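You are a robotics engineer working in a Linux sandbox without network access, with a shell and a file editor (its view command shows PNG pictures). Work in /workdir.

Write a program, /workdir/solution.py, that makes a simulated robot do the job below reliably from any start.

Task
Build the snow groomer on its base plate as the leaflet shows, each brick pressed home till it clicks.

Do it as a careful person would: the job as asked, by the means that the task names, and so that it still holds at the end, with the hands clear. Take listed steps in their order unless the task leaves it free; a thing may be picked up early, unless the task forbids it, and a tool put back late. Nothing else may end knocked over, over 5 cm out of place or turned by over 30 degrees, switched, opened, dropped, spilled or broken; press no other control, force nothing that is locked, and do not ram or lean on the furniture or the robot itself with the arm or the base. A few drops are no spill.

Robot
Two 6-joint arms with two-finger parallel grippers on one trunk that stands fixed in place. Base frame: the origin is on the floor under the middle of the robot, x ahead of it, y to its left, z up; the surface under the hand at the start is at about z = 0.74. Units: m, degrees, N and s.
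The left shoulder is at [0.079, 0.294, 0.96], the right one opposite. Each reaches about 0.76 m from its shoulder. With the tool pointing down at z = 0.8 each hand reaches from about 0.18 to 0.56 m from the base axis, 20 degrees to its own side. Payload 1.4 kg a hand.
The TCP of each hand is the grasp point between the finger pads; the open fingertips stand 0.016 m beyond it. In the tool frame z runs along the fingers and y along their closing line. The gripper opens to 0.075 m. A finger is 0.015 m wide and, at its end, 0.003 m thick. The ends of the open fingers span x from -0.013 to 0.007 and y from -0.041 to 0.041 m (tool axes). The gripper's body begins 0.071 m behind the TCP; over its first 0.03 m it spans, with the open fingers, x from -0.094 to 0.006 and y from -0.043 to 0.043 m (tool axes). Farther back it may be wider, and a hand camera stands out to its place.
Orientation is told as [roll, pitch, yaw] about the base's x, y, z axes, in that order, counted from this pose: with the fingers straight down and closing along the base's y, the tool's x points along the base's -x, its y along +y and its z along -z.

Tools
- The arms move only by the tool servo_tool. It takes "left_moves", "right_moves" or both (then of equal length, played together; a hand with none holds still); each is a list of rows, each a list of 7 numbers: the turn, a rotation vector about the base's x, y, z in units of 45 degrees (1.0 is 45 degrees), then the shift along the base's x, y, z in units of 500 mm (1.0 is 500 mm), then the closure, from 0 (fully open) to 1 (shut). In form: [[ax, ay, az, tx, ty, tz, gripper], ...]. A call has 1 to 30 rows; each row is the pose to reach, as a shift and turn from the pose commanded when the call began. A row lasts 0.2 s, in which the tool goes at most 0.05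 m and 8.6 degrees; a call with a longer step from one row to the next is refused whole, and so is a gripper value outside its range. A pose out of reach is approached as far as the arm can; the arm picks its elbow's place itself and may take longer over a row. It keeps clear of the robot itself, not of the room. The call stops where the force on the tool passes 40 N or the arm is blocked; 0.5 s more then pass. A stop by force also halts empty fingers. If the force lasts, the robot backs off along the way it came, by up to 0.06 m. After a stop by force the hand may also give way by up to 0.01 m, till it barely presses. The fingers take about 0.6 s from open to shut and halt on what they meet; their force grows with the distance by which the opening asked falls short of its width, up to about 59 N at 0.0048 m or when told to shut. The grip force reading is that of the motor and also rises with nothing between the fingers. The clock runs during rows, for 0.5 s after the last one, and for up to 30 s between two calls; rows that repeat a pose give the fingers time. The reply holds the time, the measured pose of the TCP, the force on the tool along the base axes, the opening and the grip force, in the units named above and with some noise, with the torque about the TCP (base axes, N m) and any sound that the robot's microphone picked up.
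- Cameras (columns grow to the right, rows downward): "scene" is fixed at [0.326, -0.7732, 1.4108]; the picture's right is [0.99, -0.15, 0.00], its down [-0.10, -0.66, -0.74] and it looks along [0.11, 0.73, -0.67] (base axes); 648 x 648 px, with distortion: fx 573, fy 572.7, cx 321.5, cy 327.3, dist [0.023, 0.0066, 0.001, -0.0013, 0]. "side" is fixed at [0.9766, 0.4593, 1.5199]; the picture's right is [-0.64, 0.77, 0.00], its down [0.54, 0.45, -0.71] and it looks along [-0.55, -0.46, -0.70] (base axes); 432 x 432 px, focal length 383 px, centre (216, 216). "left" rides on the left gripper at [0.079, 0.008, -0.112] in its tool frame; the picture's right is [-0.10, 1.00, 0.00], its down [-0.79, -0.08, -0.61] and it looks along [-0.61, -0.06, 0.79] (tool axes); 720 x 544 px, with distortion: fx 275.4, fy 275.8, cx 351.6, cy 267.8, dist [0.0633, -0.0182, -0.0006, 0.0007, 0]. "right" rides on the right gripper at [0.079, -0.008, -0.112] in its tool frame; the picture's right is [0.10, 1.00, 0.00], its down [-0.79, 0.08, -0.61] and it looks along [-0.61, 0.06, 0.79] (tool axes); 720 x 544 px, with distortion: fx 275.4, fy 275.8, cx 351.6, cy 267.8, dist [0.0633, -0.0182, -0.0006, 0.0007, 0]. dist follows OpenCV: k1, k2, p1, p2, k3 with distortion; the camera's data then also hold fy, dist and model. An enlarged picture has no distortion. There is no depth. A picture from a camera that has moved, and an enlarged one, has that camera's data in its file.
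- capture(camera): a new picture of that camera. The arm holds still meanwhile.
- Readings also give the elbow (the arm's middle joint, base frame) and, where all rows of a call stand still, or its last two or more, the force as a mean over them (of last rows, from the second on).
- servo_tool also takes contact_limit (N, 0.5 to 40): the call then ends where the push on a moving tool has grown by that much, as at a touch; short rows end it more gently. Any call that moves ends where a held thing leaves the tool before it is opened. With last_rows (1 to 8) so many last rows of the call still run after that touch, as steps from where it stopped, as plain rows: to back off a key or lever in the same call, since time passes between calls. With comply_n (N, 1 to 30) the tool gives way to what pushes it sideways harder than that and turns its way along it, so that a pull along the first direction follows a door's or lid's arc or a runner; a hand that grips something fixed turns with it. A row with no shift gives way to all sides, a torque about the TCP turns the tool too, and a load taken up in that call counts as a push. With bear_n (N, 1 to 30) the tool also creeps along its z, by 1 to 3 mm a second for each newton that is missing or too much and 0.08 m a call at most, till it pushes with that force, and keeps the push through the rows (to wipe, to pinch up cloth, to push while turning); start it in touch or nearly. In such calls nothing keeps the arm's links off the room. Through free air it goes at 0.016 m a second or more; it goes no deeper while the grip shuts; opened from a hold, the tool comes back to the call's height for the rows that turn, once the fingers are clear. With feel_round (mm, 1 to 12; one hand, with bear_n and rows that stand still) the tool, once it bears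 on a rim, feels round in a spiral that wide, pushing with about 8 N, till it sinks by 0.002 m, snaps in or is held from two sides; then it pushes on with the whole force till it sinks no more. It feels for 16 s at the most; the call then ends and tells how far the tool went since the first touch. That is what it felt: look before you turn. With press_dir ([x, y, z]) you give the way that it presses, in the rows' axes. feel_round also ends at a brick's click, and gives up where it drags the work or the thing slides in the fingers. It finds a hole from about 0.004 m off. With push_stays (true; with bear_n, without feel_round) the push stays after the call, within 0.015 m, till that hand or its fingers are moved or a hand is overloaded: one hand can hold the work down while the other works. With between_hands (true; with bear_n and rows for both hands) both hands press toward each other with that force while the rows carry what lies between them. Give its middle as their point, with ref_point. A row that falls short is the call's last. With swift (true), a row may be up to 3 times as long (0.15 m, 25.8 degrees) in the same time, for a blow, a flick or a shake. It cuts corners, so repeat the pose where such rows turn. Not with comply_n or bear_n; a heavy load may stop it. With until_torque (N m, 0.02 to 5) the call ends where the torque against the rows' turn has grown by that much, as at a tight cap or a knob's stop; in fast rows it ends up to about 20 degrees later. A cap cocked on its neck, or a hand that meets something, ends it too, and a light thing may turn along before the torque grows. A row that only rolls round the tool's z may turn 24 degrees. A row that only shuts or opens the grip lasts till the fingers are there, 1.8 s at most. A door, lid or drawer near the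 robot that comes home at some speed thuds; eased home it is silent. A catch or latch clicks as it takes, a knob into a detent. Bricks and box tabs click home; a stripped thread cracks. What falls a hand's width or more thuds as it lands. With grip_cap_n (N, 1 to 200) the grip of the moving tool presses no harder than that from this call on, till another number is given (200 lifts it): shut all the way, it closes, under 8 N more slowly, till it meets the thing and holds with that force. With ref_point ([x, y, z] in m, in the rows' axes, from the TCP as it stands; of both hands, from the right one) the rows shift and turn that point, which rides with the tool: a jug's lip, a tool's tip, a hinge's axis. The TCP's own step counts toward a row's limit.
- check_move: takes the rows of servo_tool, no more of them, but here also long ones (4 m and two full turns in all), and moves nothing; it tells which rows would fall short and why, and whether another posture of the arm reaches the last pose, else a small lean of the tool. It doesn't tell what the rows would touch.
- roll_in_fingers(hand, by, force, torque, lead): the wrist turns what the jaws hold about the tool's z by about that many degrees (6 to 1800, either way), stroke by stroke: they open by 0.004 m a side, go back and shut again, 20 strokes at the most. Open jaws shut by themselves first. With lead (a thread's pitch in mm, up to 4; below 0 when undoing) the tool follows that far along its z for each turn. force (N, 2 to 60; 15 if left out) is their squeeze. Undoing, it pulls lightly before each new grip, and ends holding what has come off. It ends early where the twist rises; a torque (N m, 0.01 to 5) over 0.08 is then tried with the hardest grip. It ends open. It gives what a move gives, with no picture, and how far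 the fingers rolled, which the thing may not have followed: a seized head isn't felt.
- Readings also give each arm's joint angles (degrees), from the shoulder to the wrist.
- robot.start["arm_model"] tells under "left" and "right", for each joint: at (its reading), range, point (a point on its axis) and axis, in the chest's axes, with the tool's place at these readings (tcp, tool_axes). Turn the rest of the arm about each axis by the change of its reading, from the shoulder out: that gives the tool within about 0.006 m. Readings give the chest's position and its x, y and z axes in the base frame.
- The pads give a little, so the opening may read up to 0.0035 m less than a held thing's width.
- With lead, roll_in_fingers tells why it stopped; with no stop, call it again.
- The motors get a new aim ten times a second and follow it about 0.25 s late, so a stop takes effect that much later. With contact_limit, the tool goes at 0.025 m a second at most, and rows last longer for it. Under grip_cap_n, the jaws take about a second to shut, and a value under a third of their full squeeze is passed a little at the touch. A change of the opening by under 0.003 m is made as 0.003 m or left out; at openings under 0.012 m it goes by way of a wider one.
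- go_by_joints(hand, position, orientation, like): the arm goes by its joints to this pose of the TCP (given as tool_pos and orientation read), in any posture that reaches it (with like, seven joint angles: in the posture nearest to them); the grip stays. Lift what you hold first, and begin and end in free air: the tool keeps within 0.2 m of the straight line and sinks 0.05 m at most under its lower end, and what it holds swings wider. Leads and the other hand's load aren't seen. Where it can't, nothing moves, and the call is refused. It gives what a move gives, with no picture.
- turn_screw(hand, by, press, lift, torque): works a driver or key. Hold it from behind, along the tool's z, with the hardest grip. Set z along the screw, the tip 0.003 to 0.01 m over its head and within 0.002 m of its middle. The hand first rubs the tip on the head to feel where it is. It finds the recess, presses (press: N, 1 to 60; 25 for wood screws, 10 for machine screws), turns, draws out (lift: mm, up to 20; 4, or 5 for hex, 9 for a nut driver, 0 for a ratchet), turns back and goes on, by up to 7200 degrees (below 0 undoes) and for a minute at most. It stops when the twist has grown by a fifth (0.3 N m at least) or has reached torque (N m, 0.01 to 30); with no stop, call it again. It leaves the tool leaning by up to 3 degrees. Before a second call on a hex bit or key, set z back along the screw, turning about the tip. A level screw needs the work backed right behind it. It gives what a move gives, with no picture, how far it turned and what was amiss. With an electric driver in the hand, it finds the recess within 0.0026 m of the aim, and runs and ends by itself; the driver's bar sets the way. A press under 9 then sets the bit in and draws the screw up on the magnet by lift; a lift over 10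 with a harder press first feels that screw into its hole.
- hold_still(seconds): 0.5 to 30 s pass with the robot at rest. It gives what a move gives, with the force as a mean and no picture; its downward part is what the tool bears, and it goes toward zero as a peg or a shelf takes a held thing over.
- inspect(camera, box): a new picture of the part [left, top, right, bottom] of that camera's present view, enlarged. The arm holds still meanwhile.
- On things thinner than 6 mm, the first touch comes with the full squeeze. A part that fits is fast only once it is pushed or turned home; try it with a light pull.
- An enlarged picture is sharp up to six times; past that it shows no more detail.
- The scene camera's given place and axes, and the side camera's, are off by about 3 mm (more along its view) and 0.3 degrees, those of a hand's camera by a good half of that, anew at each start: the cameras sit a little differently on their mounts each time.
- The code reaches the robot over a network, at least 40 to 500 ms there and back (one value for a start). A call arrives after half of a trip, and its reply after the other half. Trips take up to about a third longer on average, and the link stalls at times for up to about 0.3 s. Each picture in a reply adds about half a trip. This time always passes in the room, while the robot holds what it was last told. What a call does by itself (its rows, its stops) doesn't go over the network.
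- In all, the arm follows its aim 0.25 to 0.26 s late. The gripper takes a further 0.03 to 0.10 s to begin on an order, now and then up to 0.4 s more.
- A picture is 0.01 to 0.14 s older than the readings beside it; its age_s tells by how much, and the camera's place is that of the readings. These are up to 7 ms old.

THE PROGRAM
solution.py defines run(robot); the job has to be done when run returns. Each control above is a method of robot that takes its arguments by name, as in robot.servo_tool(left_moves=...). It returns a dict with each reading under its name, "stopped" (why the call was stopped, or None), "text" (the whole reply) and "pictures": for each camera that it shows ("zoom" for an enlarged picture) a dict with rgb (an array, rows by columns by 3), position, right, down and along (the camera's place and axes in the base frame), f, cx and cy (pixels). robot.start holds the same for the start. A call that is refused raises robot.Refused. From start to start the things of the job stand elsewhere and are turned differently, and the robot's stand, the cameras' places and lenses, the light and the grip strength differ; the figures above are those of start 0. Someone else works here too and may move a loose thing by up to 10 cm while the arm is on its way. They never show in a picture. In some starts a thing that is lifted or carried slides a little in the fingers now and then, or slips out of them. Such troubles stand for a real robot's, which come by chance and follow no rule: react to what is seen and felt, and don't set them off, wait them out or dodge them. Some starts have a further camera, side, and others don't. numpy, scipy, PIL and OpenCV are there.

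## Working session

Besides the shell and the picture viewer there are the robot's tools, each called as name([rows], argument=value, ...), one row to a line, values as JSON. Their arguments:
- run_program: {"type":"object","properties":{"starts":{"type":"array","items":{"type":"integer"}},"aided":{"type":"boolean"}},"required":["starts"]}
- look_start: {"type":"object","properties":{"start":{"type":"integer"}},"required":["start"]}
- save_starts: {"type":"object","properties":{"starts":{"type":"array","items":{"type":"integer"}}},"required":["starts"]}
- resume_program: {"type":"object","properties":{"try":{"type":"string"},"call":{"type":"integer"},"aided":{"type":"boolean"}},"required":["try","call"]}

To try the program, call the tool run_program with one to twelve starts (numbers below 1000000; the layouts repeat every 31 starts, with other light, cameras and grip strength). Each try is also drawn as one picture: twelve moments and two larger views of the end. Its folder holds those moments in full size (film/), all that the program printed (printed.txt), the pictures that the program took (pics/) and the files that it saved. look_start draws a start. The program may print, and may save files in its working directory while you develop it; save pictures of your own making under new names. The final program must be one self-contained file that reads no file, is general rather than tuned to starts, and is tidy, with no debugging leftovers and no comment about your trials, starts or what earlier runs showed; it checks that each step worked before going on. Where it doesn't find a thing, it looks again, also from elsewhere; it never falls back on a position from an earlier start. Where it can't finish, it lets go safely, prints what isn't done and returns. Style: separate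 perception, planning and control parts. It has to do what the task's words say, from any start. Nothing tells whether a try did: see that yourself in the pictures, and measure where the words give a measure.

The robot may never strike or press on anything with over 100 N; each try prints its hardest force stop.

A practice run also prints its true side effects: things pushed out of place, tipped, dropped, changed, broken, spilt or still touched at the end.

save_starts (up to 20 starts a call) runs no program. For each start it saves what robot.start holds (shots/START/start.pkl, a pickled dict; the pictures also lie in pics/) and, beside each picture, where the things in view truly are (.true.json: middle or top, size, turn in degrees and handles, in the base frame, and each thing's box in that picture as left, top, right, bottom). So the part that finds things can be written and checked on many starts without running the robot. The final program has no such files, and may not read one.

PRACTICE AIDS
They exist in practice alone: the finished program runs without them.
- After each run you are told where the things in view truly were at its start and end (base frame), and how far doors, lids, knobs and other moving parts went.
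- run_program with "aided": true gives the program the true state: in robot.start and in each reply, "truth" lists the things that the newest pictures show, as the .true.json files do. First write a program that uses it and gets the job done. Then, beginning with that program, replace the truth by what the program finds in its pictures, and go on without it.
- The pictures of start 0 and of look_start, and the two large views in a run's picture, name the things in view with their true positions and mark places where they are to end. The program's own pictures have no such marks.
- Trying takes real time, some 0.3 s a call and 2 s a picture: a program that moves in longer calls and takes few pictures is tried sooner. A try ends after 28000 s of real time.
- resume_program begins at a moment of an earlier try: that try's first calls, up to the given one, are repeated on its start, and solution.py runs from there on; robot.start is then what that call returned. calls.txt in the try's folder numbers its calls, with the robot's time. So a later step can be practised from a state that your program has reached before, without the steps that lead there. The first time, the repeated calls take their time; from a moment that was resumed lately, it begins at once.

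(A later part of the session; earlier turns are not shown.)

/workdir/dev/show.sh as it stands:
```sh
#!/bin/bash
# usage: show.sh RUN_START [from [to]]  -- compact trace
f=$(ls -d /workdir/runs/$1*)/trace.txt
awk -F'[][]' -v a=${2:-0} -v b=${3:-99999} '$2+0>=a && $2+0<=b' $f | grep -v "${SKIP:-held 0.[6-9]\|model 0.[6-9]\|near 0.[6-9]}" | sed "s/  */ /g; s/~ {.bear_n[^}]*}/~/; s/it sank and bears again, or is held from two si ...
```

```bash
cd /workdir; W=110 dev/show.sh 044_start192 738 760 | head -24; grep "TAMP\|heard\|STEP\|PRES" runs/044_start192/trace.txt | tail -18 | cut -c1-75 | sed 's/  */ /g'; echo; W=110 dev/show.sh 044_start194 466 482 | head -20;  grep "TAMP\|heard\|STEP\|PRES" runs/044_start194/trace.txt | awk -F'[][]' '$2>440 && $2<570' | cut -c1-75 | sed 's/  */ /g'
```

```text
[739] E -0.4 -0.8 6.5 -0.2 -0.3 -0.3 off 0.95 s 0.75 0.73 F -1.8 -1.2 -0.6
[741] E 1.4 -0.9 7.4 -0.0 -0.1 -0.4 off 1.65 s 0.75 0.73 F -3.2 -1.3 -0.3
[743] E -0.2 -0.4 6.1 -0.3 -0.3 -0.5 off 0.58 s 0.75 0.74 F 2.9 -0.7 0.3
[743] LAND -0.2 -0.4 6.1 T2.0
[744] n 0.1 0.0 -3.7 -> -0.4 0.1 3.4 lead 1.2 0.2 -0.1 F 0.6
[745] Et 0.0 0.2 3.9 -0.2 -0.2 -0.4 off 0.33 s 0.75 0.73 F -3.5 -1.6 0.6
[746] ~ {} heard: pop, click
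[746] press 18 F -1.6 -0.9 16.1 T 0.04 -0.13 0.05
[747] press 30 F 1.5 -1.8 28.4 T 0.14 0.0 0.05
[748] press 36 F 1.1 -0.9 32.4 T 0.16 -0.06 0.0
[749] press 18 F 0.1 0.2 22.7 T 0.23 -0.15 0.03
[750] Et -0.1 0.1 -0.4 0.0 -0.2 -0.3 off 0.18 s 0.75 0.73 F 0.1 0.2 22.7
[750] RELEASE full F 0.1 0.2 22.7
[751] press 12 F 1.2 0.0 11.2 T 0.06 -0.06 0.02
[754] DONE short 1 q [17. 44. 67. 68. 91. 46.]
[754] TAMP right [ 8. 0. 111.] 10/14t
[760] press 18 F -0.9 -2.7 13.9 T 0.01 0.02 -0.01
[603] ~ {} heard: click
[607] STEP relay red 2x4 slope right 55/64 cost 6.7 from [ 0.735 -0.386] to
[625] STEP BUILD red 2x4 slope right 0/64 cost 0.7 from [ 0.571 -0.327] to 
[666] ~ {} heard: click
[670] STEP BUILD grey round brick right 10/16 cost 1.4 from [ 0.363 -0.073]
[715] ~ {} heard: click
[718] STEP BUILD orange round brick right 0/32 cost 0.2 from [0.376 0.057] 
[746] ~ {} heard: pop, click
[754] TAMP right [ 8. 0. 111.] 10/14t
[765] TAMP right [ -8. 0. 111.] 10/14t
[777] TAMP right [ 0. 8. 110.] 0/14t
[789] TAMP right [ -0. -8. 111.] 10/14t
[803] PRESUMED
[803] TAMP right [-24. -24. 103.] 0/4t
[815] TAMP right [-24. 24. 85.] 10/4t
[826] TAMP right [24. 40. 66.] -10/4t
[831] ~ {} heard: click
[834] TAMP right [ 24. -40. 66.] -10/4t

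[466] Et 0.9 -0.8 4.2 -0.4 0.0 -0.0 off 1.19 s 0.81 0.70 F -0.2 0.0 3.5
[466] rub aim 0.0 T2.0
[467] n -3.0 0.6 0.6 -> 1.1 -0.8 4.8 lead -4.5 0.2 -1.2 F 4.3
[468] n -3.2 0.0 0.9 -> -1.3 -0.8 4.7 lead -5.2 0.1 -0.1 F 0.2
[469] n 3.4 0.0 -0.9 -> -1.2 -1.4 4.1 lead -1.9 0.5 -0.6 F 0.3
[470] Et 0.3 -0.2 3.6 -0.6 -0.1 0.0 off 0.38 s 0.81 0.70 F -2.5 -0.7 0.3
[471] press 18 F 2.1 0.9 16.6 T 0.01 0.1 0.07
[472] press 30 F 5.4 2.4 24.5 T -0.05 -0.12 0.1
[473] ~ {} heard: pop, click
[473] press 36 F 8.9 3.3 30.5 T 0.14 -0.04 0.16
[474] press 18 F 3.1 0.7 22.8 T 0.24 -0.27 0.19
[476] Et -0.2 0.1 0.2 0.1 0.7 -0.0 off 0.26 s 0.72 0.71 F 3.1 0.7 22.8
[476] RELEASE full F 3.1 0.7 22.8
[477] press 12 F 2.4 -0.8 13.3 T 0.24 -0.35 0.14
[480] DONE short 1 q [ 20. 23. 110. 22. 104. 35.]
[480] TAMP right [-7. -0. 66.] -10/14t
[443] STEP BUILD red 2x6 brick right 20/32 cost 4.2 from [ 0.611 -0.43 ] to
[473] ~ {} heard: pop, click
[480] TAMP right [-7. -0. 66.] -10/14t
[492] TAMP right [ 9. -0. 66.] -10/14t
[504] TAMP right [ 0. 40. 66.] 10/14t
[516] TAMP right [ -0. -41. 66.] -10/14t
[529] PRESUMED
[529] STEP relay red 2x6 brick left 20/32 cost 7.0 from [0.415 0.345] to [ 
[546] STEP BUILD red 2x6 brick right 0/25t cost 2.0 from [ 0.49 -0.031] to
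```

```bash
cd /workdir && wc -l src/*.py
```

```text
   184 src/a_geometry.py
   169 src/b_bricks.py
   260 src/c_vision.py
   386 src/d_survey.py
   138 src/e_calib.py
   213 src/f_plan.py
   556 src/g_grasps.py
   220 src/h_arm.py
   570 src/i_work.py
   270 src/j_job.py
  2966 total
```

```bash
cd /workdir && cat src/h_arm.py
```

```text
# ======================================================================================
# Control: moving and looking with one arm
# ======================================================================================

class Mishap(Exception):
    """A step went wrong; what the world no longer knows has been struck from it."""


class Misjudged(Mishap):
    """A closer look has shown that the step can't be taken as planned."""


class Link:
    """Passes calls to the robot and keeps its newest readings."""

    def __init__(self, robot):
        self.robot, self.readings = robot, dict(robot.start)
        self.clicks = self.pops = 0     # a brick clicks as it goes home and pops if it comes loose again
        self.deaf = False               # whether the awaited click may have come during a picture, which tells no sound

    @property
    def bricks_home(self):
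        return self.clicks - self.pops

    def presume_click(self):
        """Counts the click that a picture may have hidden, once all else shows that it must have come."""
        self.clicks, self.deaf = self.clicks + self.deaf, False

    def at_most_home(self, count):
        """A click too many follows a pop that went unheard."""
        self.clicks -= max(self.bricks_home - count, 0)

    def call(self, name, **arguments):
        try:
            reply = getattr(self.robot, name)(**arguments)
        except self.robot.Refused as refusal:
            raise Mishap(f"the robot refused a call: {refusal}") from None
        self.readings.update(reply)
        heard = str(reply.get("heard", ""))
        if "pop" in heard.partition("click")[0]:
            self.presume_click()
        self.deaf = self.deaf and "click" not in heard
        self.clicks += heard.count("click")
        self.pops += heard.count("pop")
        return reply


def cut_short(reply):
    return bool(reply["stopped"]) or "out of reach" in reply["text"]


def zoom_box(view, points, least, most_zoom=5.5):
    """A box of the view's proportions round these points, no smaller than `least` pixels across."""
    pixels = view.project(points).clip(0, view.size)
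    low, high = pixels.min(0), pixels.max(0)
    share = np.clip(max(((high - low) / view.size).max(), least / view.size[0]), 1 / most_zoom, 1)
    half = view.size * share / 2
    middle = np.clip((low + high) / 2, half, view.size - half)
    return [int(round(edge)) for edge in np.r_[middle - half, middle + half]]


class Camera:
    def __init__(self, link, name):
        self.link, self.name = link, name
        self.lens = View(link.readings["pictures"][name])

    def look(self, points=None, least=0):
        """A new picture, enlarged round the points if any are given."""
        if points is None:
            return View(self.link.call("capture", camera=self.name)["pictures"][self.name])
        box = zoom_box(self.lens, points, least)
        return View(self.link.call("inspect", camera=self.name, box=box)["pictures"]["zoom"])


class Arm(Camera):
    """One arm and its camera. Poses given to it and told by it are true ones, as far as its errors are known."""

    ROW_SHIFT, ROW_TURN = 0.04, np.radians(7.5)
    STIFFNESS = np.array([300, 300, 200, 12, 12, 12])       # of the joints' motors, N m to a radian

    def __init__(self, link, name):
        super().__init__(link, name)
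        kinematics = Kinematics(link.readings["arm_model"][name], np.array(link.readings["chest position"]))
        self.read = self.reported               # the newest pose told by a reply or a picture
        self.command = self.read                # what that would be if nothing held the hand up
        self.skew, self.views = np.eye(4), 0    # by how much the pictures differ from the replies
        self.model = ArmModel(kinematics, inv(self.read) @ self.lens.told)
        self.closure = 0.0

    def __repr__(self):
        return self.name + " hand"

    def reading(self, what):
        return self.link.readings[f"{self.name}_{what}"]

    @property
    def reported(self):
        rotation = Rotation.from_euler("xyz", self.reading("orientation"), degrees=True).as_matrix()
        return frame(self.reading("tool_pos"), rotation @ TOOL_DOWN)

    @property
    def q(self):
        return np.radians(self.reading("joint angles"))[self.model.kinematics.used]

    @property
    def opening(self):
        return float(self.reading("opening"))

    @property
    def force(self):
        return np.array(self.reading("contact_force"))

    @property
    def pose(self):
        return self.model.correction(self.q) @ self.read

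    @property
    def aimed(self):
        """The true pose that the hand would have if nothing held it up."""
        return self.model.correction(self.q) @ self.command

    def as_read(self, pose):
        """What the readings will tell when the hand truly has this pose."""
        q = self.model.joints(pose)
        return inv(self.model.correction(self.q if np.isnan(q).any() else q)) @ pose

    def exerting(self, force, torque):
        """The command with which the soft motors push down with that force and turn with that torque about the TCP."""
        kinematics, q = self.model.kinematics, self.q
        give = kinematics.torques(q, np.r_[-force * UP, torque]) / self.STIFFNESS
        return displaced(self.read, displacement(kinematics.forward(q), kinematics.forward(q + give)))

    def exerted(self):
        """The command that accounts for the force and the torque that are read."""
        return self.exerting(max(self.force[2], 0), -np.array(self.reading("wrist_torque")))

    def pushing(self, force, point):
        """The command with which the hand pushes straight down through a point."""
        return self.exerting(force, np.cross(point - self.pose[:3, 3], -force * UP))

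    def play(self, commands, **options):
        """Sends a list of commands as the rows of one call. Where the robot changes the last, the load tells it."""
        steps = [displacement(self.command, command) for command in commands]
        rows = [[*np.degrees(step[3:]) / 45, *step[:3] / 0.5, self.closure] for step in steps]
        reply = self.link.call("servo_tool", **{self.name + "_moves": np.array(rows).tolist()}, **options)
        self.read = self.reported @ self.skew
        self.command = self.exerted() if cut_short(reply) or "bear_n" in options else commands[-1]
        return reply

    def rows_through(self, commands, row_shift, least=1):
        rows, start = [], self.command
        for goal in commands:
            distance, angle = gap(start, goal)
            count = int(np.ceil(max(distance / row_shift, angle / self.ROW_TURN, least)))
            rows += [between(start, goal, k / count) for k in range(1, count + 1)]
            start = goal
        return rows

    def steer(self, *goals, row_shift=ROW_SHIFT, **options):
        """Takes the command through the poses in straight lines; ends early where a call is cut short."""
        rows = self.rows_through([self.as_read(goal) for goal in goals], row_shift)
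        for first in range(0, len(rows), 30):
            reply = self.play(rows[first:first + 30], **options)
            if cut_short(reply):
                break
        return reply

    def move(self, *goals, **options):
        """Steers from free air, where the command counts as being where the hand is."""
        self.command = self.read
        return self.steer(*goals, **options)

    def lean(self, command):
        """Changes the push on what the hand rests on, and waits for the force to be read."""
        return self.play(self.rows_through([command], self.ROW_SHIFT, 4) + [command] * 2)

    def press(self, force, point):
        """Makes up what is missing of that force, straight down through a point."""
        more = displacement(self.pushing(max(self.force[2], 0), point), self.pushing(force, point))
        return self.lean(displaced(self.command, more))

    def shift_push(self, force, point):
        """Takes a firm push from where the torque shows it to be to another point."""
        return self.lean(displaced(self.command, displacement(self.exerted(), self.pushing(force, point))))

    def bear(self, force, rows):
        """Creeps down, for so many rows, till it pushes with that force."""
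        return self.play([self.command] * rows, bear_n=force, press_dir=(-UP).tolist())

    def set_opening(self, opening):
        """The opening that the next rows will ask for."""
        self.closure = float(np.clip(1 - opening / OPEN, 0, 1))

    def grip(self, opening):
        self.set_opening(opening)
        return self.play([self.command])

    def placed(self, view):
        """Puts a view of this hand's camera where it truly was."""
        view.tool = self.model.correction(view.q) @ view.read
        view.pose, view.leeway = view.tool @ self.model.true_mount, self.model.leeway
        return view

    def mounted(self, view):
        """Places a new view and marks what the hand hides in it."""
        mount = self.model.true_mount
        view.q, view.read = self.q, view.told @ inv(self.model.mount)
        self.read, self.views = view.read, self.views + 1
        self.skew = between(self.skew, inv(self.reported) @ view.read, 1 / self.views)
        self.placed(view)
        view.blockers = [hull_planes(apply(inv(mount), block)) for block in hand_blocks(self.opening, 0.001)]
        view.hand_mask = np.any([silhouette(view, apply(view.tool, block))
                                 for block in hand_blocks(self.opening, 0.004)], axis=0)
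        return view

    def look(self, points=None, least=0):
        self.lens.pose = self.pose @ self.model.true_mount
        return self.mounted(super().look(points, least))
```

```bash
cd /workdir && cat src/i_work.py
```

```text
# ======================================================================================
# Control: taking, setting down and pressing home
# ======================================================================================

FIRM, HARD, HARDEST = (18, 30), (36,), (46,)    # steps of a push, N; the robot's own limit cuts the last one short


def step_against(miss):
    """The step that makes up for a miss across the arm. A small one wouldn't get through the play of the joints."""
    return -np.sign(miss) * max(0.85 * abs(miss), 0.0006) * (abs(miss) > 0.00035)


@dataclass
class Load:
    brick: Brick
    grasp: Grasp
    seeming: np.ndarray     # the brick's pose in the tool's frame as pictures show it
    score: float = 1.0
    seen: bool = True
    amends: np.ndarray = 0.0    # the shift from there to where a touch has shown it to be

    @property
    def held(self):
        return shifted(self.seeming, self.amends)


class Hand(Arm):
    """An arm with its skills. Each looks before it acts, checks the outcome and raises Mishap if that is wrong."""

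    def __init__(self, link, name, world):
        super().__init__(link, name)
        self.world, self.load, self.parked = world, None, False

    def hold(self, load):
        self.load, self.world.in_hand = load, load and load.brick

    def mounted(self, view):
        view = super().mounted(view)
        if self.load:
            view.hand_mask |= covered(view, [(self.load.brick.shape, view.tool @ self.load.held)], 0.003)
        return view

    # ---- getting about

    def checked(self, reply):
        if self.load and ("left the tool" in reply["text"] or self.opening < self.load.grasp.width - 0.006):
            brick = self.load.brick
            brick.pose = self.pose @ self.load.held
            self.world.dropped.append(brick)
            self.hold(None)
            raise Mishap(f"the {brick.shape} slipped out of the {self}")
        return reply

    def go(self, goal, over=0.012):
        """Goes up, across and down to the goal, clear of all known things."""
        points = hand_points(0.03, OPEN)
        if self.load:
            shape = self.load.brick.shape
            points = np.r_[points, apply(self.load.held, np.r_[footing(shape), shape.outline])]
        self.parked = False
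        poses = route(self.model, self.pose, goal, points, self.world, over)
        if self.checked(self.move(*poses, row_shift=0.026 if self.load else self.ROW_SHIFT))["stopped"]:
            raise Mishap(f"the {self} was stopped on its way")

    def park(self):
        if not self.parked:
            self.go(stance(self.model, 25 * np.sign(self.model.base[1]), 0.24, 0.26, 15), 0.04)
            self.parked = True

    def rise(self, height):
        """Goes straight up. What is left of a push takes up part of the way, so it goes on till it is there."""
        goal = within_reach(self.model, raised(self.pose, height))
        for _ in range(5):
            self.checked(self.move(goal, row_shift=0.015))
            if (goal - self.pose)[2, 3] < 0.003:
                break

    def ease(self, point):
        """Takes a push through that point off, down to a light touch."""
        for _ in range(3):
            self.checked(self.lean(self.pushing(3, point)))
            if self.force[2] < 7:
                break

    def lower(self, goal, short):
        """Goes down to the goal gently; tells whether something held it up by more than `short`."""
        for limit in (10, 18):
            if not self.checked(self.move(goal, row_shift=0.005, contact_limit=limit))["stopped"] or self.force[2] > 6:
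                break
        return (self.pose - goal)[2, 3] > short

    # ---- taking

    def aim(self, pose, grasp, locate):
        """Hovers over a thing till a look confirms where it is; returns its pose as this hand sees it."""
        over = 0.016 if grasp.touch else 0.028
        self.set_opening(grasp.opening)
        self.go(raised(pose @ grasp.approach, over + 0.008))
        for span in (0.016, 0.005, 0.004):
            pose = locate(pose, span)
            if reach_margin(self.model, pose @ grasp.approach) < 0.5:
                raise Misjudged(f"the {self} doesn't reach far enough")
            hover = raised(pose @ grasp.approach, over)
            if span < 0.01 and np.linalg.norm((hover - self.pose)[:2, 3]) < 0.003:
                break
            self.move(hover)
        return pose

    def straddle(self, pose, grasp, locate):
        """Sets the fingertips down on the face beside two rows of studs; returns the thing's pose then.

        They push only once the studs are between them, since a push on its rim would tip a brick over."""
        rest, over = pose, STUD_HEIGHT + 0.003
        self.move(raised(pose @ grasp.approach, over), row_shift=0.005)
        for _ in range(14):
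            pose = locate(slid(rest, pose), 0.004)
            target = slid(rest, pose) @ grasp.approach
            miss, height = (self.pose - target)[:3, 3], (self.pose - pose @ grasp.approach)[2, 3]
            down = (target - self.aimed)[2, 3]
            if height < 0.0031 and abs(miss @ target[:3, 1]) < 0.0025 and np.linalg.norm(miss[:2]) < 0.0035:
                if grasp.width > PITCH:
                    self.grip(grasp.width + 0.001)
                self.steer(raised(self.aimed, down - 0.0025), row_shift=0.002)
                return slid(rest, pose)
            if height < STUD_HEIGHT + 0.0006:
                self.steer(raised(self.aimed, down + over + 0.001), row_shift=0.004)
            elif abs(miss @ target[:3, 1]) > 0.0011 or np.linalg.norm(miss[:2]) > 0.0022:
                self.move(shifted(raised(target, over), miss * [0.1, 0.1, 0]), row_shift=0.004)
            else:
                self.move(raised(self.pose, 0.0008 - miss[2]), row_shift=0.003)
        self.rise(0.03)
        raise Mishap(f"the {self} doesn't get its fingertips down beside the studs")

    def take(self, pose, grasp, locate):
        """Shuts the fingers on a thing that `locate` finds near this pose; returns its pose in the tool's frame."""
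        pose = self.aim(pose, grasp, locate)
        if grasp.touch:
            pose = self.straddle(pose, grasp, locate)
        elif self.lower(pose @ grasp.approach, 0.0045):
            self.rise(0.03)
            raise Mishap(f"the {self} touched something on its way down")
        self.grip(0)
        width = self.opening
        if not -0.0042 < width - grasp.width < 0.002:
            self.grip(grasp.opening)
            self.rise(0.035)
            raise Mishap(f"the {self} shut at {width * 1000:.0f} mm instead of {grasp.width * 1000:.0f} mm")
        held = inv(self.pose) @ pose @ grasp.approach @ inv(grasp.pose)
        held[1, 3] = inv(grasp.pose)[1, 3]
        return held

    def locate_brick(self, brick, pose, span):
        """Looks for a loose brick within `span` of this pose; returns its pose as this hand sees it."""
        world, shape = self.world, brick.shape
        around = box_points((-1, -1, 0), (1, 1, 0), 3) * (span + 0.004)
        view = self.look((apply(pose, shape.outline)[:, None] + around).reshape(-1, 3), 150)
        pose, score = fit_near(view, shape, pose, span, world.things(brick))
        find = None
        if score < SURE and not brick.astray:
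            find = better_fit(view, shape, brick.pose, score, [seat.shape for seat in world.to_build()], world.things(brick))
        if find and find.shape is shape:
            world.place(brick, find.pose)
            raise Misjudged(f"the {shape} lies otherwise than it seemed")
        if find or score < 0.45:
            world.loose.remove(brick)
            world.dropped += [brick] * bool(brick.astray)
            raise Mishap(f"the {shape} isn't where it was")
        world.place(brick, pose)
        return pose

    def pick(self, brick, grasp):
        held = self.take(brick.pose, grasp, functools.partial(self.locate_brick, brick))
        self.world.loose.remove(brick)
        self.hold(Load(brick, grasp, held))
        self.rise(0.03)
        self.measure_load()

    def measure_load(self):
        """Measures how the brick sits in the fingers. Only a close view tells its distance well."""
        load = self.load
        view = self.look(apply(self.pose @ load.held, load.brick.shape.outline * 1.3))
        seeming, score = fit_held(view, load.brick.shape, load.seeming, load.score)
        load.seen = score > 0.35
        if load.seen:
            load.seeming, load.score = seeming, score

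    def look_at_load(self, more):
        """A view of the brick in the fingers and of further points; it is measured anew if it has slid."""
        load = self.load
        view = self.look(np.r_[apply(self.pose @ load.held, load.brick.shape.outline * 1.3), more], 150)
        if not (load.seen and sits_as_before(view, load.brick.shape, load.seeming)):
            self.measure_load()
        return view

    def rake(self, brick, grasp, goal):
        """Draws a brick over the mat with a light push of the fingertips on a stud; it is then to be looked for."""
        shift = (goal - brick.pose)[:3, 3]
        pose = self.aim(brick.pose, grasp, functools.partial(self.locate_brick, brick))
        self.world.loose.remove(brick)
        self.world.dropped.append(replace(brick, pose=goal))
        self.lower(pose @ grasp.pose, 0)
        self.bear(3, 7)
        self.steer(shifted(self.aimed, shift), row_shift=0.004, bear_n=3, press_dir=(-UP).tolist())
        self.rise(0.035)

    # ---- setting down

    def let_go(self, opening, meanwhile=()):
        """Opens, while the command goes through those given, and rises."""
        self.hold(None)
        self.set_opening(opening)
        if self.play(meanwhile or [self.command])["stopped"]:
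            self.grip(opening)
        if self.opening < opening - 0.002:
            self.grip(self.opening)         # fingers that strain against studs would lift the plate
        self.rise(0.042)

    def let_go_pushing(self, opening, point):
        """Opens as a firm push fades. With no push on a brick, the least strain in the arm would prise it off."""
        for _ in range(2):
            if not 9 < self.force[2] < 19:
                self.press(12, point)
        free = raised(self.read, 0.00012 * max(self.force[2], 0))
        self.let_go(opening, self.rows_through([free] * 3, self.ROW_SHIFT))

    def put_down(self):
        load = self.load
        self.checked(self.bear(4, 7))
        falls = load.brick.toppled      # and has to be looked for once it has come to rest
        self.world.place(load.brick, self.pose @ load.held)
        (self.world.dropped if falls else self.world.loose).append(load.brick)
        self.let_go(load.grasp.opening)

    def put(self, goal):
        self.go(raised(goal, 0.03) @ inv(self.load.held))
        self.measure_load()
        if self.lower(goal @ inv(self.load.held), 0.01):
            self.rise(0.03)
            raise Mishap(f"something is in the way of the {self.load.brick.shape}")
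        self.put_down()

    # ---- the plate

    def locate_plate(self, guesses, span, view=None, others=()):
        world = self.world
        view = view or self.look(apply(guesses[0], BASE_PLATE.corners * 1.2), 300)
        pose, score = fit_model(view, world.model(), guesses, [*others, *world.bricks()], span)
        world.plate_lost = score < (0.5 if span > 0.004 else 0.35)
        if world.plate_lost:
            raise Mishap("the base plate isn't where it was")
        world.plate = world.level(pose)
        return pose

    def track_plate(self, pose, span):
        return self.locate_plate([pose], 0.6 * span)

    def drag(self, grasp, goal):
        """Slides the plate over the mat by two rows of its studs."""
        world = self.world
        held = self.take(world.plate, grasp, self.track_plate)
        slack = raised(inv(world.plate) @ self.pose @ held, -0.001)
        reply = self.steer(*(plate_path(world.plate, goal, 9)[1:] @ slack @ inv(held)), row_shift=0.012)
        world.plate = world.level(self.pose @ held)
        self.ease(self.pose[:3, 3])
        self.let_go(grasp.opening)
        self.locate_plate([world.plate], 0.008)
        if reply["stopped"]:
            raise Mishap("the base plate didn't slide all the way")

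    # ---- the model

    @property
    def unclicked(self):
        return len(self.world.built) - self.link.bricks_home

    def tamp(self, poke):
        """Presses on the model's studs with the fingertips, harder and harder, till no click is missing."""
        target = self.aim(self.world.plate, poke, self.track_plate) @ poke.pose
        self.move(raised(target, -0.004), row_shift=0.005)
        spot = fingertip(self.pose)
        for force in FIRM + HARD + HARDEST:
            if self.unclicked > 0 and gap(self.pose, target)[0] < 0.008 + 0.0003 * self.force[2]:
                self.press(force, spot)
        self.ease(spot)
        self.rise(0.04)

    def check_seat(self, seat):
        """Looks at the model. A brick that hasn't clicked and plainly isn't in its seat counts as loose again."""
        world = self.world
        self.grip(OPEN)
        view = self.look(apply(world.plate, BASE_PLATE.corners * 1.2), 300)
        plate = self.locate_plate([world.plate], 0.009, view)
        others = [(shape, plate @ pose) for shape, pose in world.model(seat)] + world.bricks()
        pose = elsewhere(view, seat.shape, plate @ seat.pose, others)
        if pose is not None:
            world.built.remove(seat)
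            world.dropped.append(Brick(seat.shape, pose))
            raise Mishap(f"the {seat.shape} isn't in its seat")


class Insertion:
    """Brings the brick in a hand over its place, lines it up by sight and presses it onto the studs."""

    HOVER = STUD_HEIGHT + 0.003
    NEAR, WIDE = 0.003, 0.009       # how far from where it is thought to be the plate is looked for
    TOUCH = 2.0                     # N; under a harder push the brick drags the plate instead of sliding on it
    PAST = 0.0009                   # how far past its place a stroke takes the brick
    AIMS = np.array([0, 0, 0, 6, -6, 0, 10, -10, 0]) / 10000      # how far beside its place, rub by rub
    LANDINGS, LOOKS = 2, 8

    def __init__(self, hand, seat, place):
        self.hand, self.world, self.seat, self.place = hand, hand.world, seat, place
        self.load, self.plate = hand.load, hand.world.plate
        self.rest = self.plate @ place      # the place as it showed while nothing touched the model
        self.touching, self.home_before, self.clicks_before = False, hand.link.bricks_home, hand.link.clicks
        self.side = 1                       # whether the brick is being rubbed out or in
        hand.link.deaf = False

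    @property
    def clicked(self):
        return self.hand.link.bricks_home > self.home_before

    @property
    def brick(self):
        return self.hand.pose @ self.load.held

    @property
    def target(self):
        """The place as it is with the plate flat on the mat, though the brick may be rocking or lifting that."""
        return slid(self.rest, self.plate @ self.place)

    def tool_for(self, shift):
        """The tool's pose with the brick shifted so from its place, in the plate's axes."""
        return self.plate @ shifted(self.place, shift) @ inv(self.load.held)

    def measure(self, span=NEAR):
        """Looks at brick and plate in one picture; returns the brick's pose from its place."""
        reach, rim = (0.045, BASE_PLATE.half) if span == self.NEAR else (0.2, BASE_PLATE.half + 0.02)
        around = (self.place[:2, 3] + box_points((-reach, -reach), (reach, reach))).clip(-rim, rim)
        view = self.hand.look_at_load(apply(self.plate, np.c_[around, [THIN] * len(around)]))
        if not self.load.seen:
            raise Mishap(f"the {self.seat.shape} doesn't show in the {self.hand} as it should")
        brick, guesses = view.tool @ self.load.held, [self.plate]
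        if self.touching:       # the arm bends under a push, and the plate may have gone along with the brick
            bent = (inv(self.plate @ self.place) @ brick)[2, 3] - STUD_HEIGHT
            guesses += [raised(self.plate, bent)] * bool(abs(bent) > 0.0015) + [raised(brick, -0.002) @ inv(self.place)]
        self.plate = self.hand.locate_plate(guesses, span, view, [(self.seat.shape, brick)])
        if not self.touching:
            self.rest = self.plate @ self.place
        return inv(self.plate @ self.place) @ brick

    def measure_in_touch(self):
        try:
            return self.measure()
        except Mishap:
            return self.measure(self.WIDE)

    def measure_unclicked(self):
        """Looks at a brick that has been pushed without a click."""
        error = self.measure_in_touch()
        self.hand.link.deaf |= bool(error[2, 3] < 0.001)
        return error

    def offset(self, error):
        """How far sideways this pose takes the brick's worst socket from its stud."""
        sockets = self.seat.shape.studs * [1, 1, 0]
        return np.linalg.norm((apply(error, sockets) - sockets)[:, :2], axis=1).max()

    def seems_caught(self, error):
        """Whether the studs' rims seem to have found the sockets, which lets the brick sink a little."""
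        return error[2, 3] < 0.0038 and self.offset(error) < 0.001 or error[2, 3] < 0.0044 and self.offset(error) < 0.00045

    def on_studs(self, error):
        return error[2, 3] < 0.0025 and self.offset(error) < 0.001 or error[2, 3] < 0.0034 and self.offset(error) < 0.0006

    def finger_room(self, opening):
        return spare_room(built_before(self.seat), self.place @ inv(self.load.held), self.load.grasp, opening).min()

    def way_in(self):
        """The shift at which the brick is over its neighbours and clear of their walls."""
        blocks, foot = built_before(self.seat), apply(raised(self.place, self.HOVER), footing(self.seat.shape))
        asides = sorted(box_points((-0.003, -0.003), (0.003, 0.003), 0.0029), key=np.linalg.norm)
        aside = max(asides, key=lambda a: min(blocks.room(foot + np.r_[a, 0]).min().round(4), 0.0028))
        return np.r_[aside, self.HOVER + max(blocks.lift(foot, 0.012), 0)]

    def approach(self):
        hand, shift = self.hand, self.way_in()
        hand.go(self.tool_for(shift + UP * 0.013))
        self.measure(self.WIDE)
        if self.finger_room(self.load.grasp.release) < -0.0015:
            raise Mishap(f"the {self.seat.shape} sits in the fingers so that they would meet the model")
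        for _ in range(3):
            if shift[2] > self.HOVER + 0.004:
                hand.checked(hand.move(self.tool_for(shift + UP * 0.004), row_shift=0.006))
                self.measure()
            if not hand.lower(self.tool_for(np.r_[shift[:2], self.HOVER]), 0.0045):
                return
            hand.rise(0.014)
            self.measure(self.WIDE)
        hand.rise(0.03)
        raise Mishap(f"the {self.seat.shape} touches something on its way in")

    @property
    def axes(self):
        """The ways out from the arm's base, across the arm, and up."""
        out = unit(np.r_[self.brick[:2, 3] - self.hand.model.base, 0])
        return np.array([out, np.cross(UP, out), UP])

    def amiss(self):
        """How far the brick is from its place, along the axes."""
        return self.axes @ (self.brick - self.plate @ self.place)[:3, 3]

    def lead(self):
        """How far the command is ahead of the brick, along the axes."""
        return self.axes @ (self.hand.aimed @ self.load.held - self.brick)[:3, 3]

    def askew(self):
        """The turn that the brick needs, as far as that is worth stirring the wrist."""
        needed = displacement(self.brick, self.target)[3:]
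        tilted = np.linalg.norm(needed[:2]) > np.radians(2.0 if self.touching else 1.0)
        return needed * [0.85 * tilted, 0.85 * tilted, self.offset(upright(0, 0, 0, needed[2])) > 0.0003]

    def nudge(self, shift, by=(0, 0, 0), row_shift=0.004):
        """Shifts the command along the axes and turns it about the brick."""
        hand, held = self.hand, self.load.held
        goal = displaced(hand.aimed @ held, np.r_[shift @ self.axes, by])
        hand.checked(hand.steer(goal @ inv(held), row_shift=row_shift))

    def line_up(self):
        """Lines the brick up just over its studs."""
        for look in range(1, self.LOOKS + 1):
            self.measure()
            if self.hand.model.margin(self.tool_for(0)) < 0:
                raise Misjudged(f"the {self.hand} doesn't reach the place of the {self.seat.shape}")
            (out, across, height), by = self.amiss(), self.askew()
            if look == self.LOOKS or abs(across) < 0.0006 and abs(out) < 0.002 and not by.any():
                return
            self.nudge([-0.6 * out, step_against(across), 0.5 * (self.HOVER - height)], by)

    def touch_down(self):
        out, _, height = self.amiss()
        self.touching = True
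        self.nudge([-0.5 * out, 0, STUD_HEIGHT - height - 0.0018], row_shift=0.0015)

    def gauge(self):
        """Sight tells the distance of the smallest brick poorly, so it is stood on its stud, a little to one side."""
        hand, load, place = self.hand, self.load, self.place
        blocks, tool = built_before(self.seat), place @ inv(load.held)
        foot = apply(raised(place, STUD_HEIGHT), footing(self.seat.shape))
        points = np.r_[foot, apply(raised(tool, STUD_HEIGHT), hand_points(load.grasp.width, load.grasp.width))]
        asides = [0.003 * way for way in outward(np.arange(12) * np.pi / 6) if abs(way @ tool[:3, 1]) > 0.6]
        self.place = shifted(place, max(asides, key=lambda aside: blocks.room(points + aside + 0.003 * UP).min()))
        self.line_up()
        self.touching, free = True, max(hand.force[2], 0)
        for _ in range(8):
            self.nudge([0, 0, -0.0015], row_shift=0.0015)
            if hand.force[2] > free + 4:
                break
        high = self.measure()[2, 3] - STUD_HEIGHT
        sight = unit((load.held - hand.model.true_mount)[:3, 3])
        if abs(high) < 0.004:
            load.amends = load.amends - sight * high / (hand.pose[:3, :3] @ sight)[2]
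        self.place, self.touching = place, False
        hand.rise(0.005)

    def rub(self, aim):
        """Rubs the brick in and out over its place with a light touch, `aim` beside it; ends early if it sinks."""
        aside, by = step_against(self.amiss()[1] - aim), self.askew()
        for _ in range(3):
            out, _, height = self.amiss()
            if self.side * out > self.PAST or self.side * self.lead()[0] > 0.006:
                self.side = -self.side
            lacking = self.TOUCH - self.hand.force[2]
            down = 0.0004 * lacking + max(height - STUD_HEIGHT - 0.0003, 0) * (lacking > 0)
            stroke = self.side * (self.PAST + 0.0012) - out
            self.nudge(np.clip([stroke, aside, -down], [-0.004, -0.003, -0.0015], [0.004, 0.003, 0.001]), by, 0.0012)
            aside, by = 0, (0, 0, 0)
            if self.amiss()[2] < min(height - 0.0004, 0.0037):
                return

    def push(self, forces):
        for force in forces:
            if not self.clicked:
                self.hand.checked(self.hand.press(force, self.brick[:3, 3]))

    def rock(self):
        """Pushes on each side of the brick in turn, which takes down an edge that still stands up."""
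        reach = np.r_[np.minimum(0.65 * self.seat.shape.half, PITCH), 0]
        for side in ([0, 0, 0], [1, 0, 0], [-1, 0, 0], [0, 1, 0], [0, -1, 0]):
            if self.hand.link.clicks == self.clicks_before:
                self.hand.checked(self.hand.shift_push(HARD[0] - 2, apply(self.brick, side * reach)))

    def press_in(self):
        """Presses the brick down where it is; tells whether it went onto its studs."""
        if abs(self.lead()[0]) > 0.0015:
            self.nudge([-0.8 * self.lead()[0], 0, 0])
        self.push(FIRM + HARD + FIRM[:1])       # a click often comes late, as the push changes
        if not self.clicked and self.on_studs(self.measure_unclicked()):
            self.rock()
            if self.hand.link.clicks > self.clicks_before or self.measure_unclicked()[2, 3] < 0.0036:
                return True
        if not self.clicked:
            self.hand.ease(self.brick[:3, 3])
            self.measure_in_touch()
        return self.clicked     # it may slip onto its studs as the push fades

    def seek(self):
        """Sets the brick down and rubs till it catches, then presses it in; tells whether that worked."""
        self.touch_down()
        near = 0        # for how many looks running the brick has stayed near its place
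        for aim in (None, *self.AIMS):
            if aim is not None:
                self.rub(aim)
            error = self.measure_in_touch()
            near = near + 1 if aim is not None and self.offset(error) < 0.001 else 0
            if self.seems_caught(error) or near > 1:
                if self.press_in():
                    return True
                near = 0
        return False

    def comes_off(self):
        """Lifts the brick a little; tells whether it came off the model. If not, it has lifted that too."""
        self.hand.rise(0.007)
        self.measure(self.WIDE)
        error = self.measure()
        self.touching = error[2, 3] < 0.0038 and self.offset(error) < 0.002
        return not self.touching

    def press_back(self, forces):
        """Presses down a brick that may be holding the model up."""
        self.nudge(self.axes @ (raised(self.target, 0.002) - self.brick)[:3, 3] - self.lead(), row_shift=0.003)
        self.push(forces)

    def engage(self):
        """Gets the brick's sockets onto the studs and pushes it down; tells whether that worked."""
        for _ in range(self.LANDINGS):
            if len(self.seat.shape.studs) == 1:
                self.gauge()
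            self.line_up()
            if self.seek():
                return True
            if not self.comes_off():
                self.press_back(FIRM + HARD)
                return True
        return False

    def run(self):
        hand, grasp = self.hand, self.load.grasp
        self.approach()
        try:
            engaged, sure = self.engage(), True
        except Mishap:
            if not (hand.load and self.touching):
                raise
            engaged, sure = True, False     # it may hold on the studs, and lifting it would lift the plate
            self.press_back(FIRM)
        if not engaged:
            hand.rise(0.04)
            raise Mishap(f"the {self.seat.shape} doesn't go onto its studs")
        self.world.plate = self.world.level(self.brick @ inv(self.place))
        self.world.built.append(self.seat)
        hand.hold(None)
        hand.let_go_pushing(grasp.opening if self.finger_room(grasp.opening) > 0 else grasp.release, self.brick[:3, 3])
        if sure or self.clicked:
            hand.locate_plate([self.world.plate], 0.009)
        else:
            hand.check_seat(self.seat)
```

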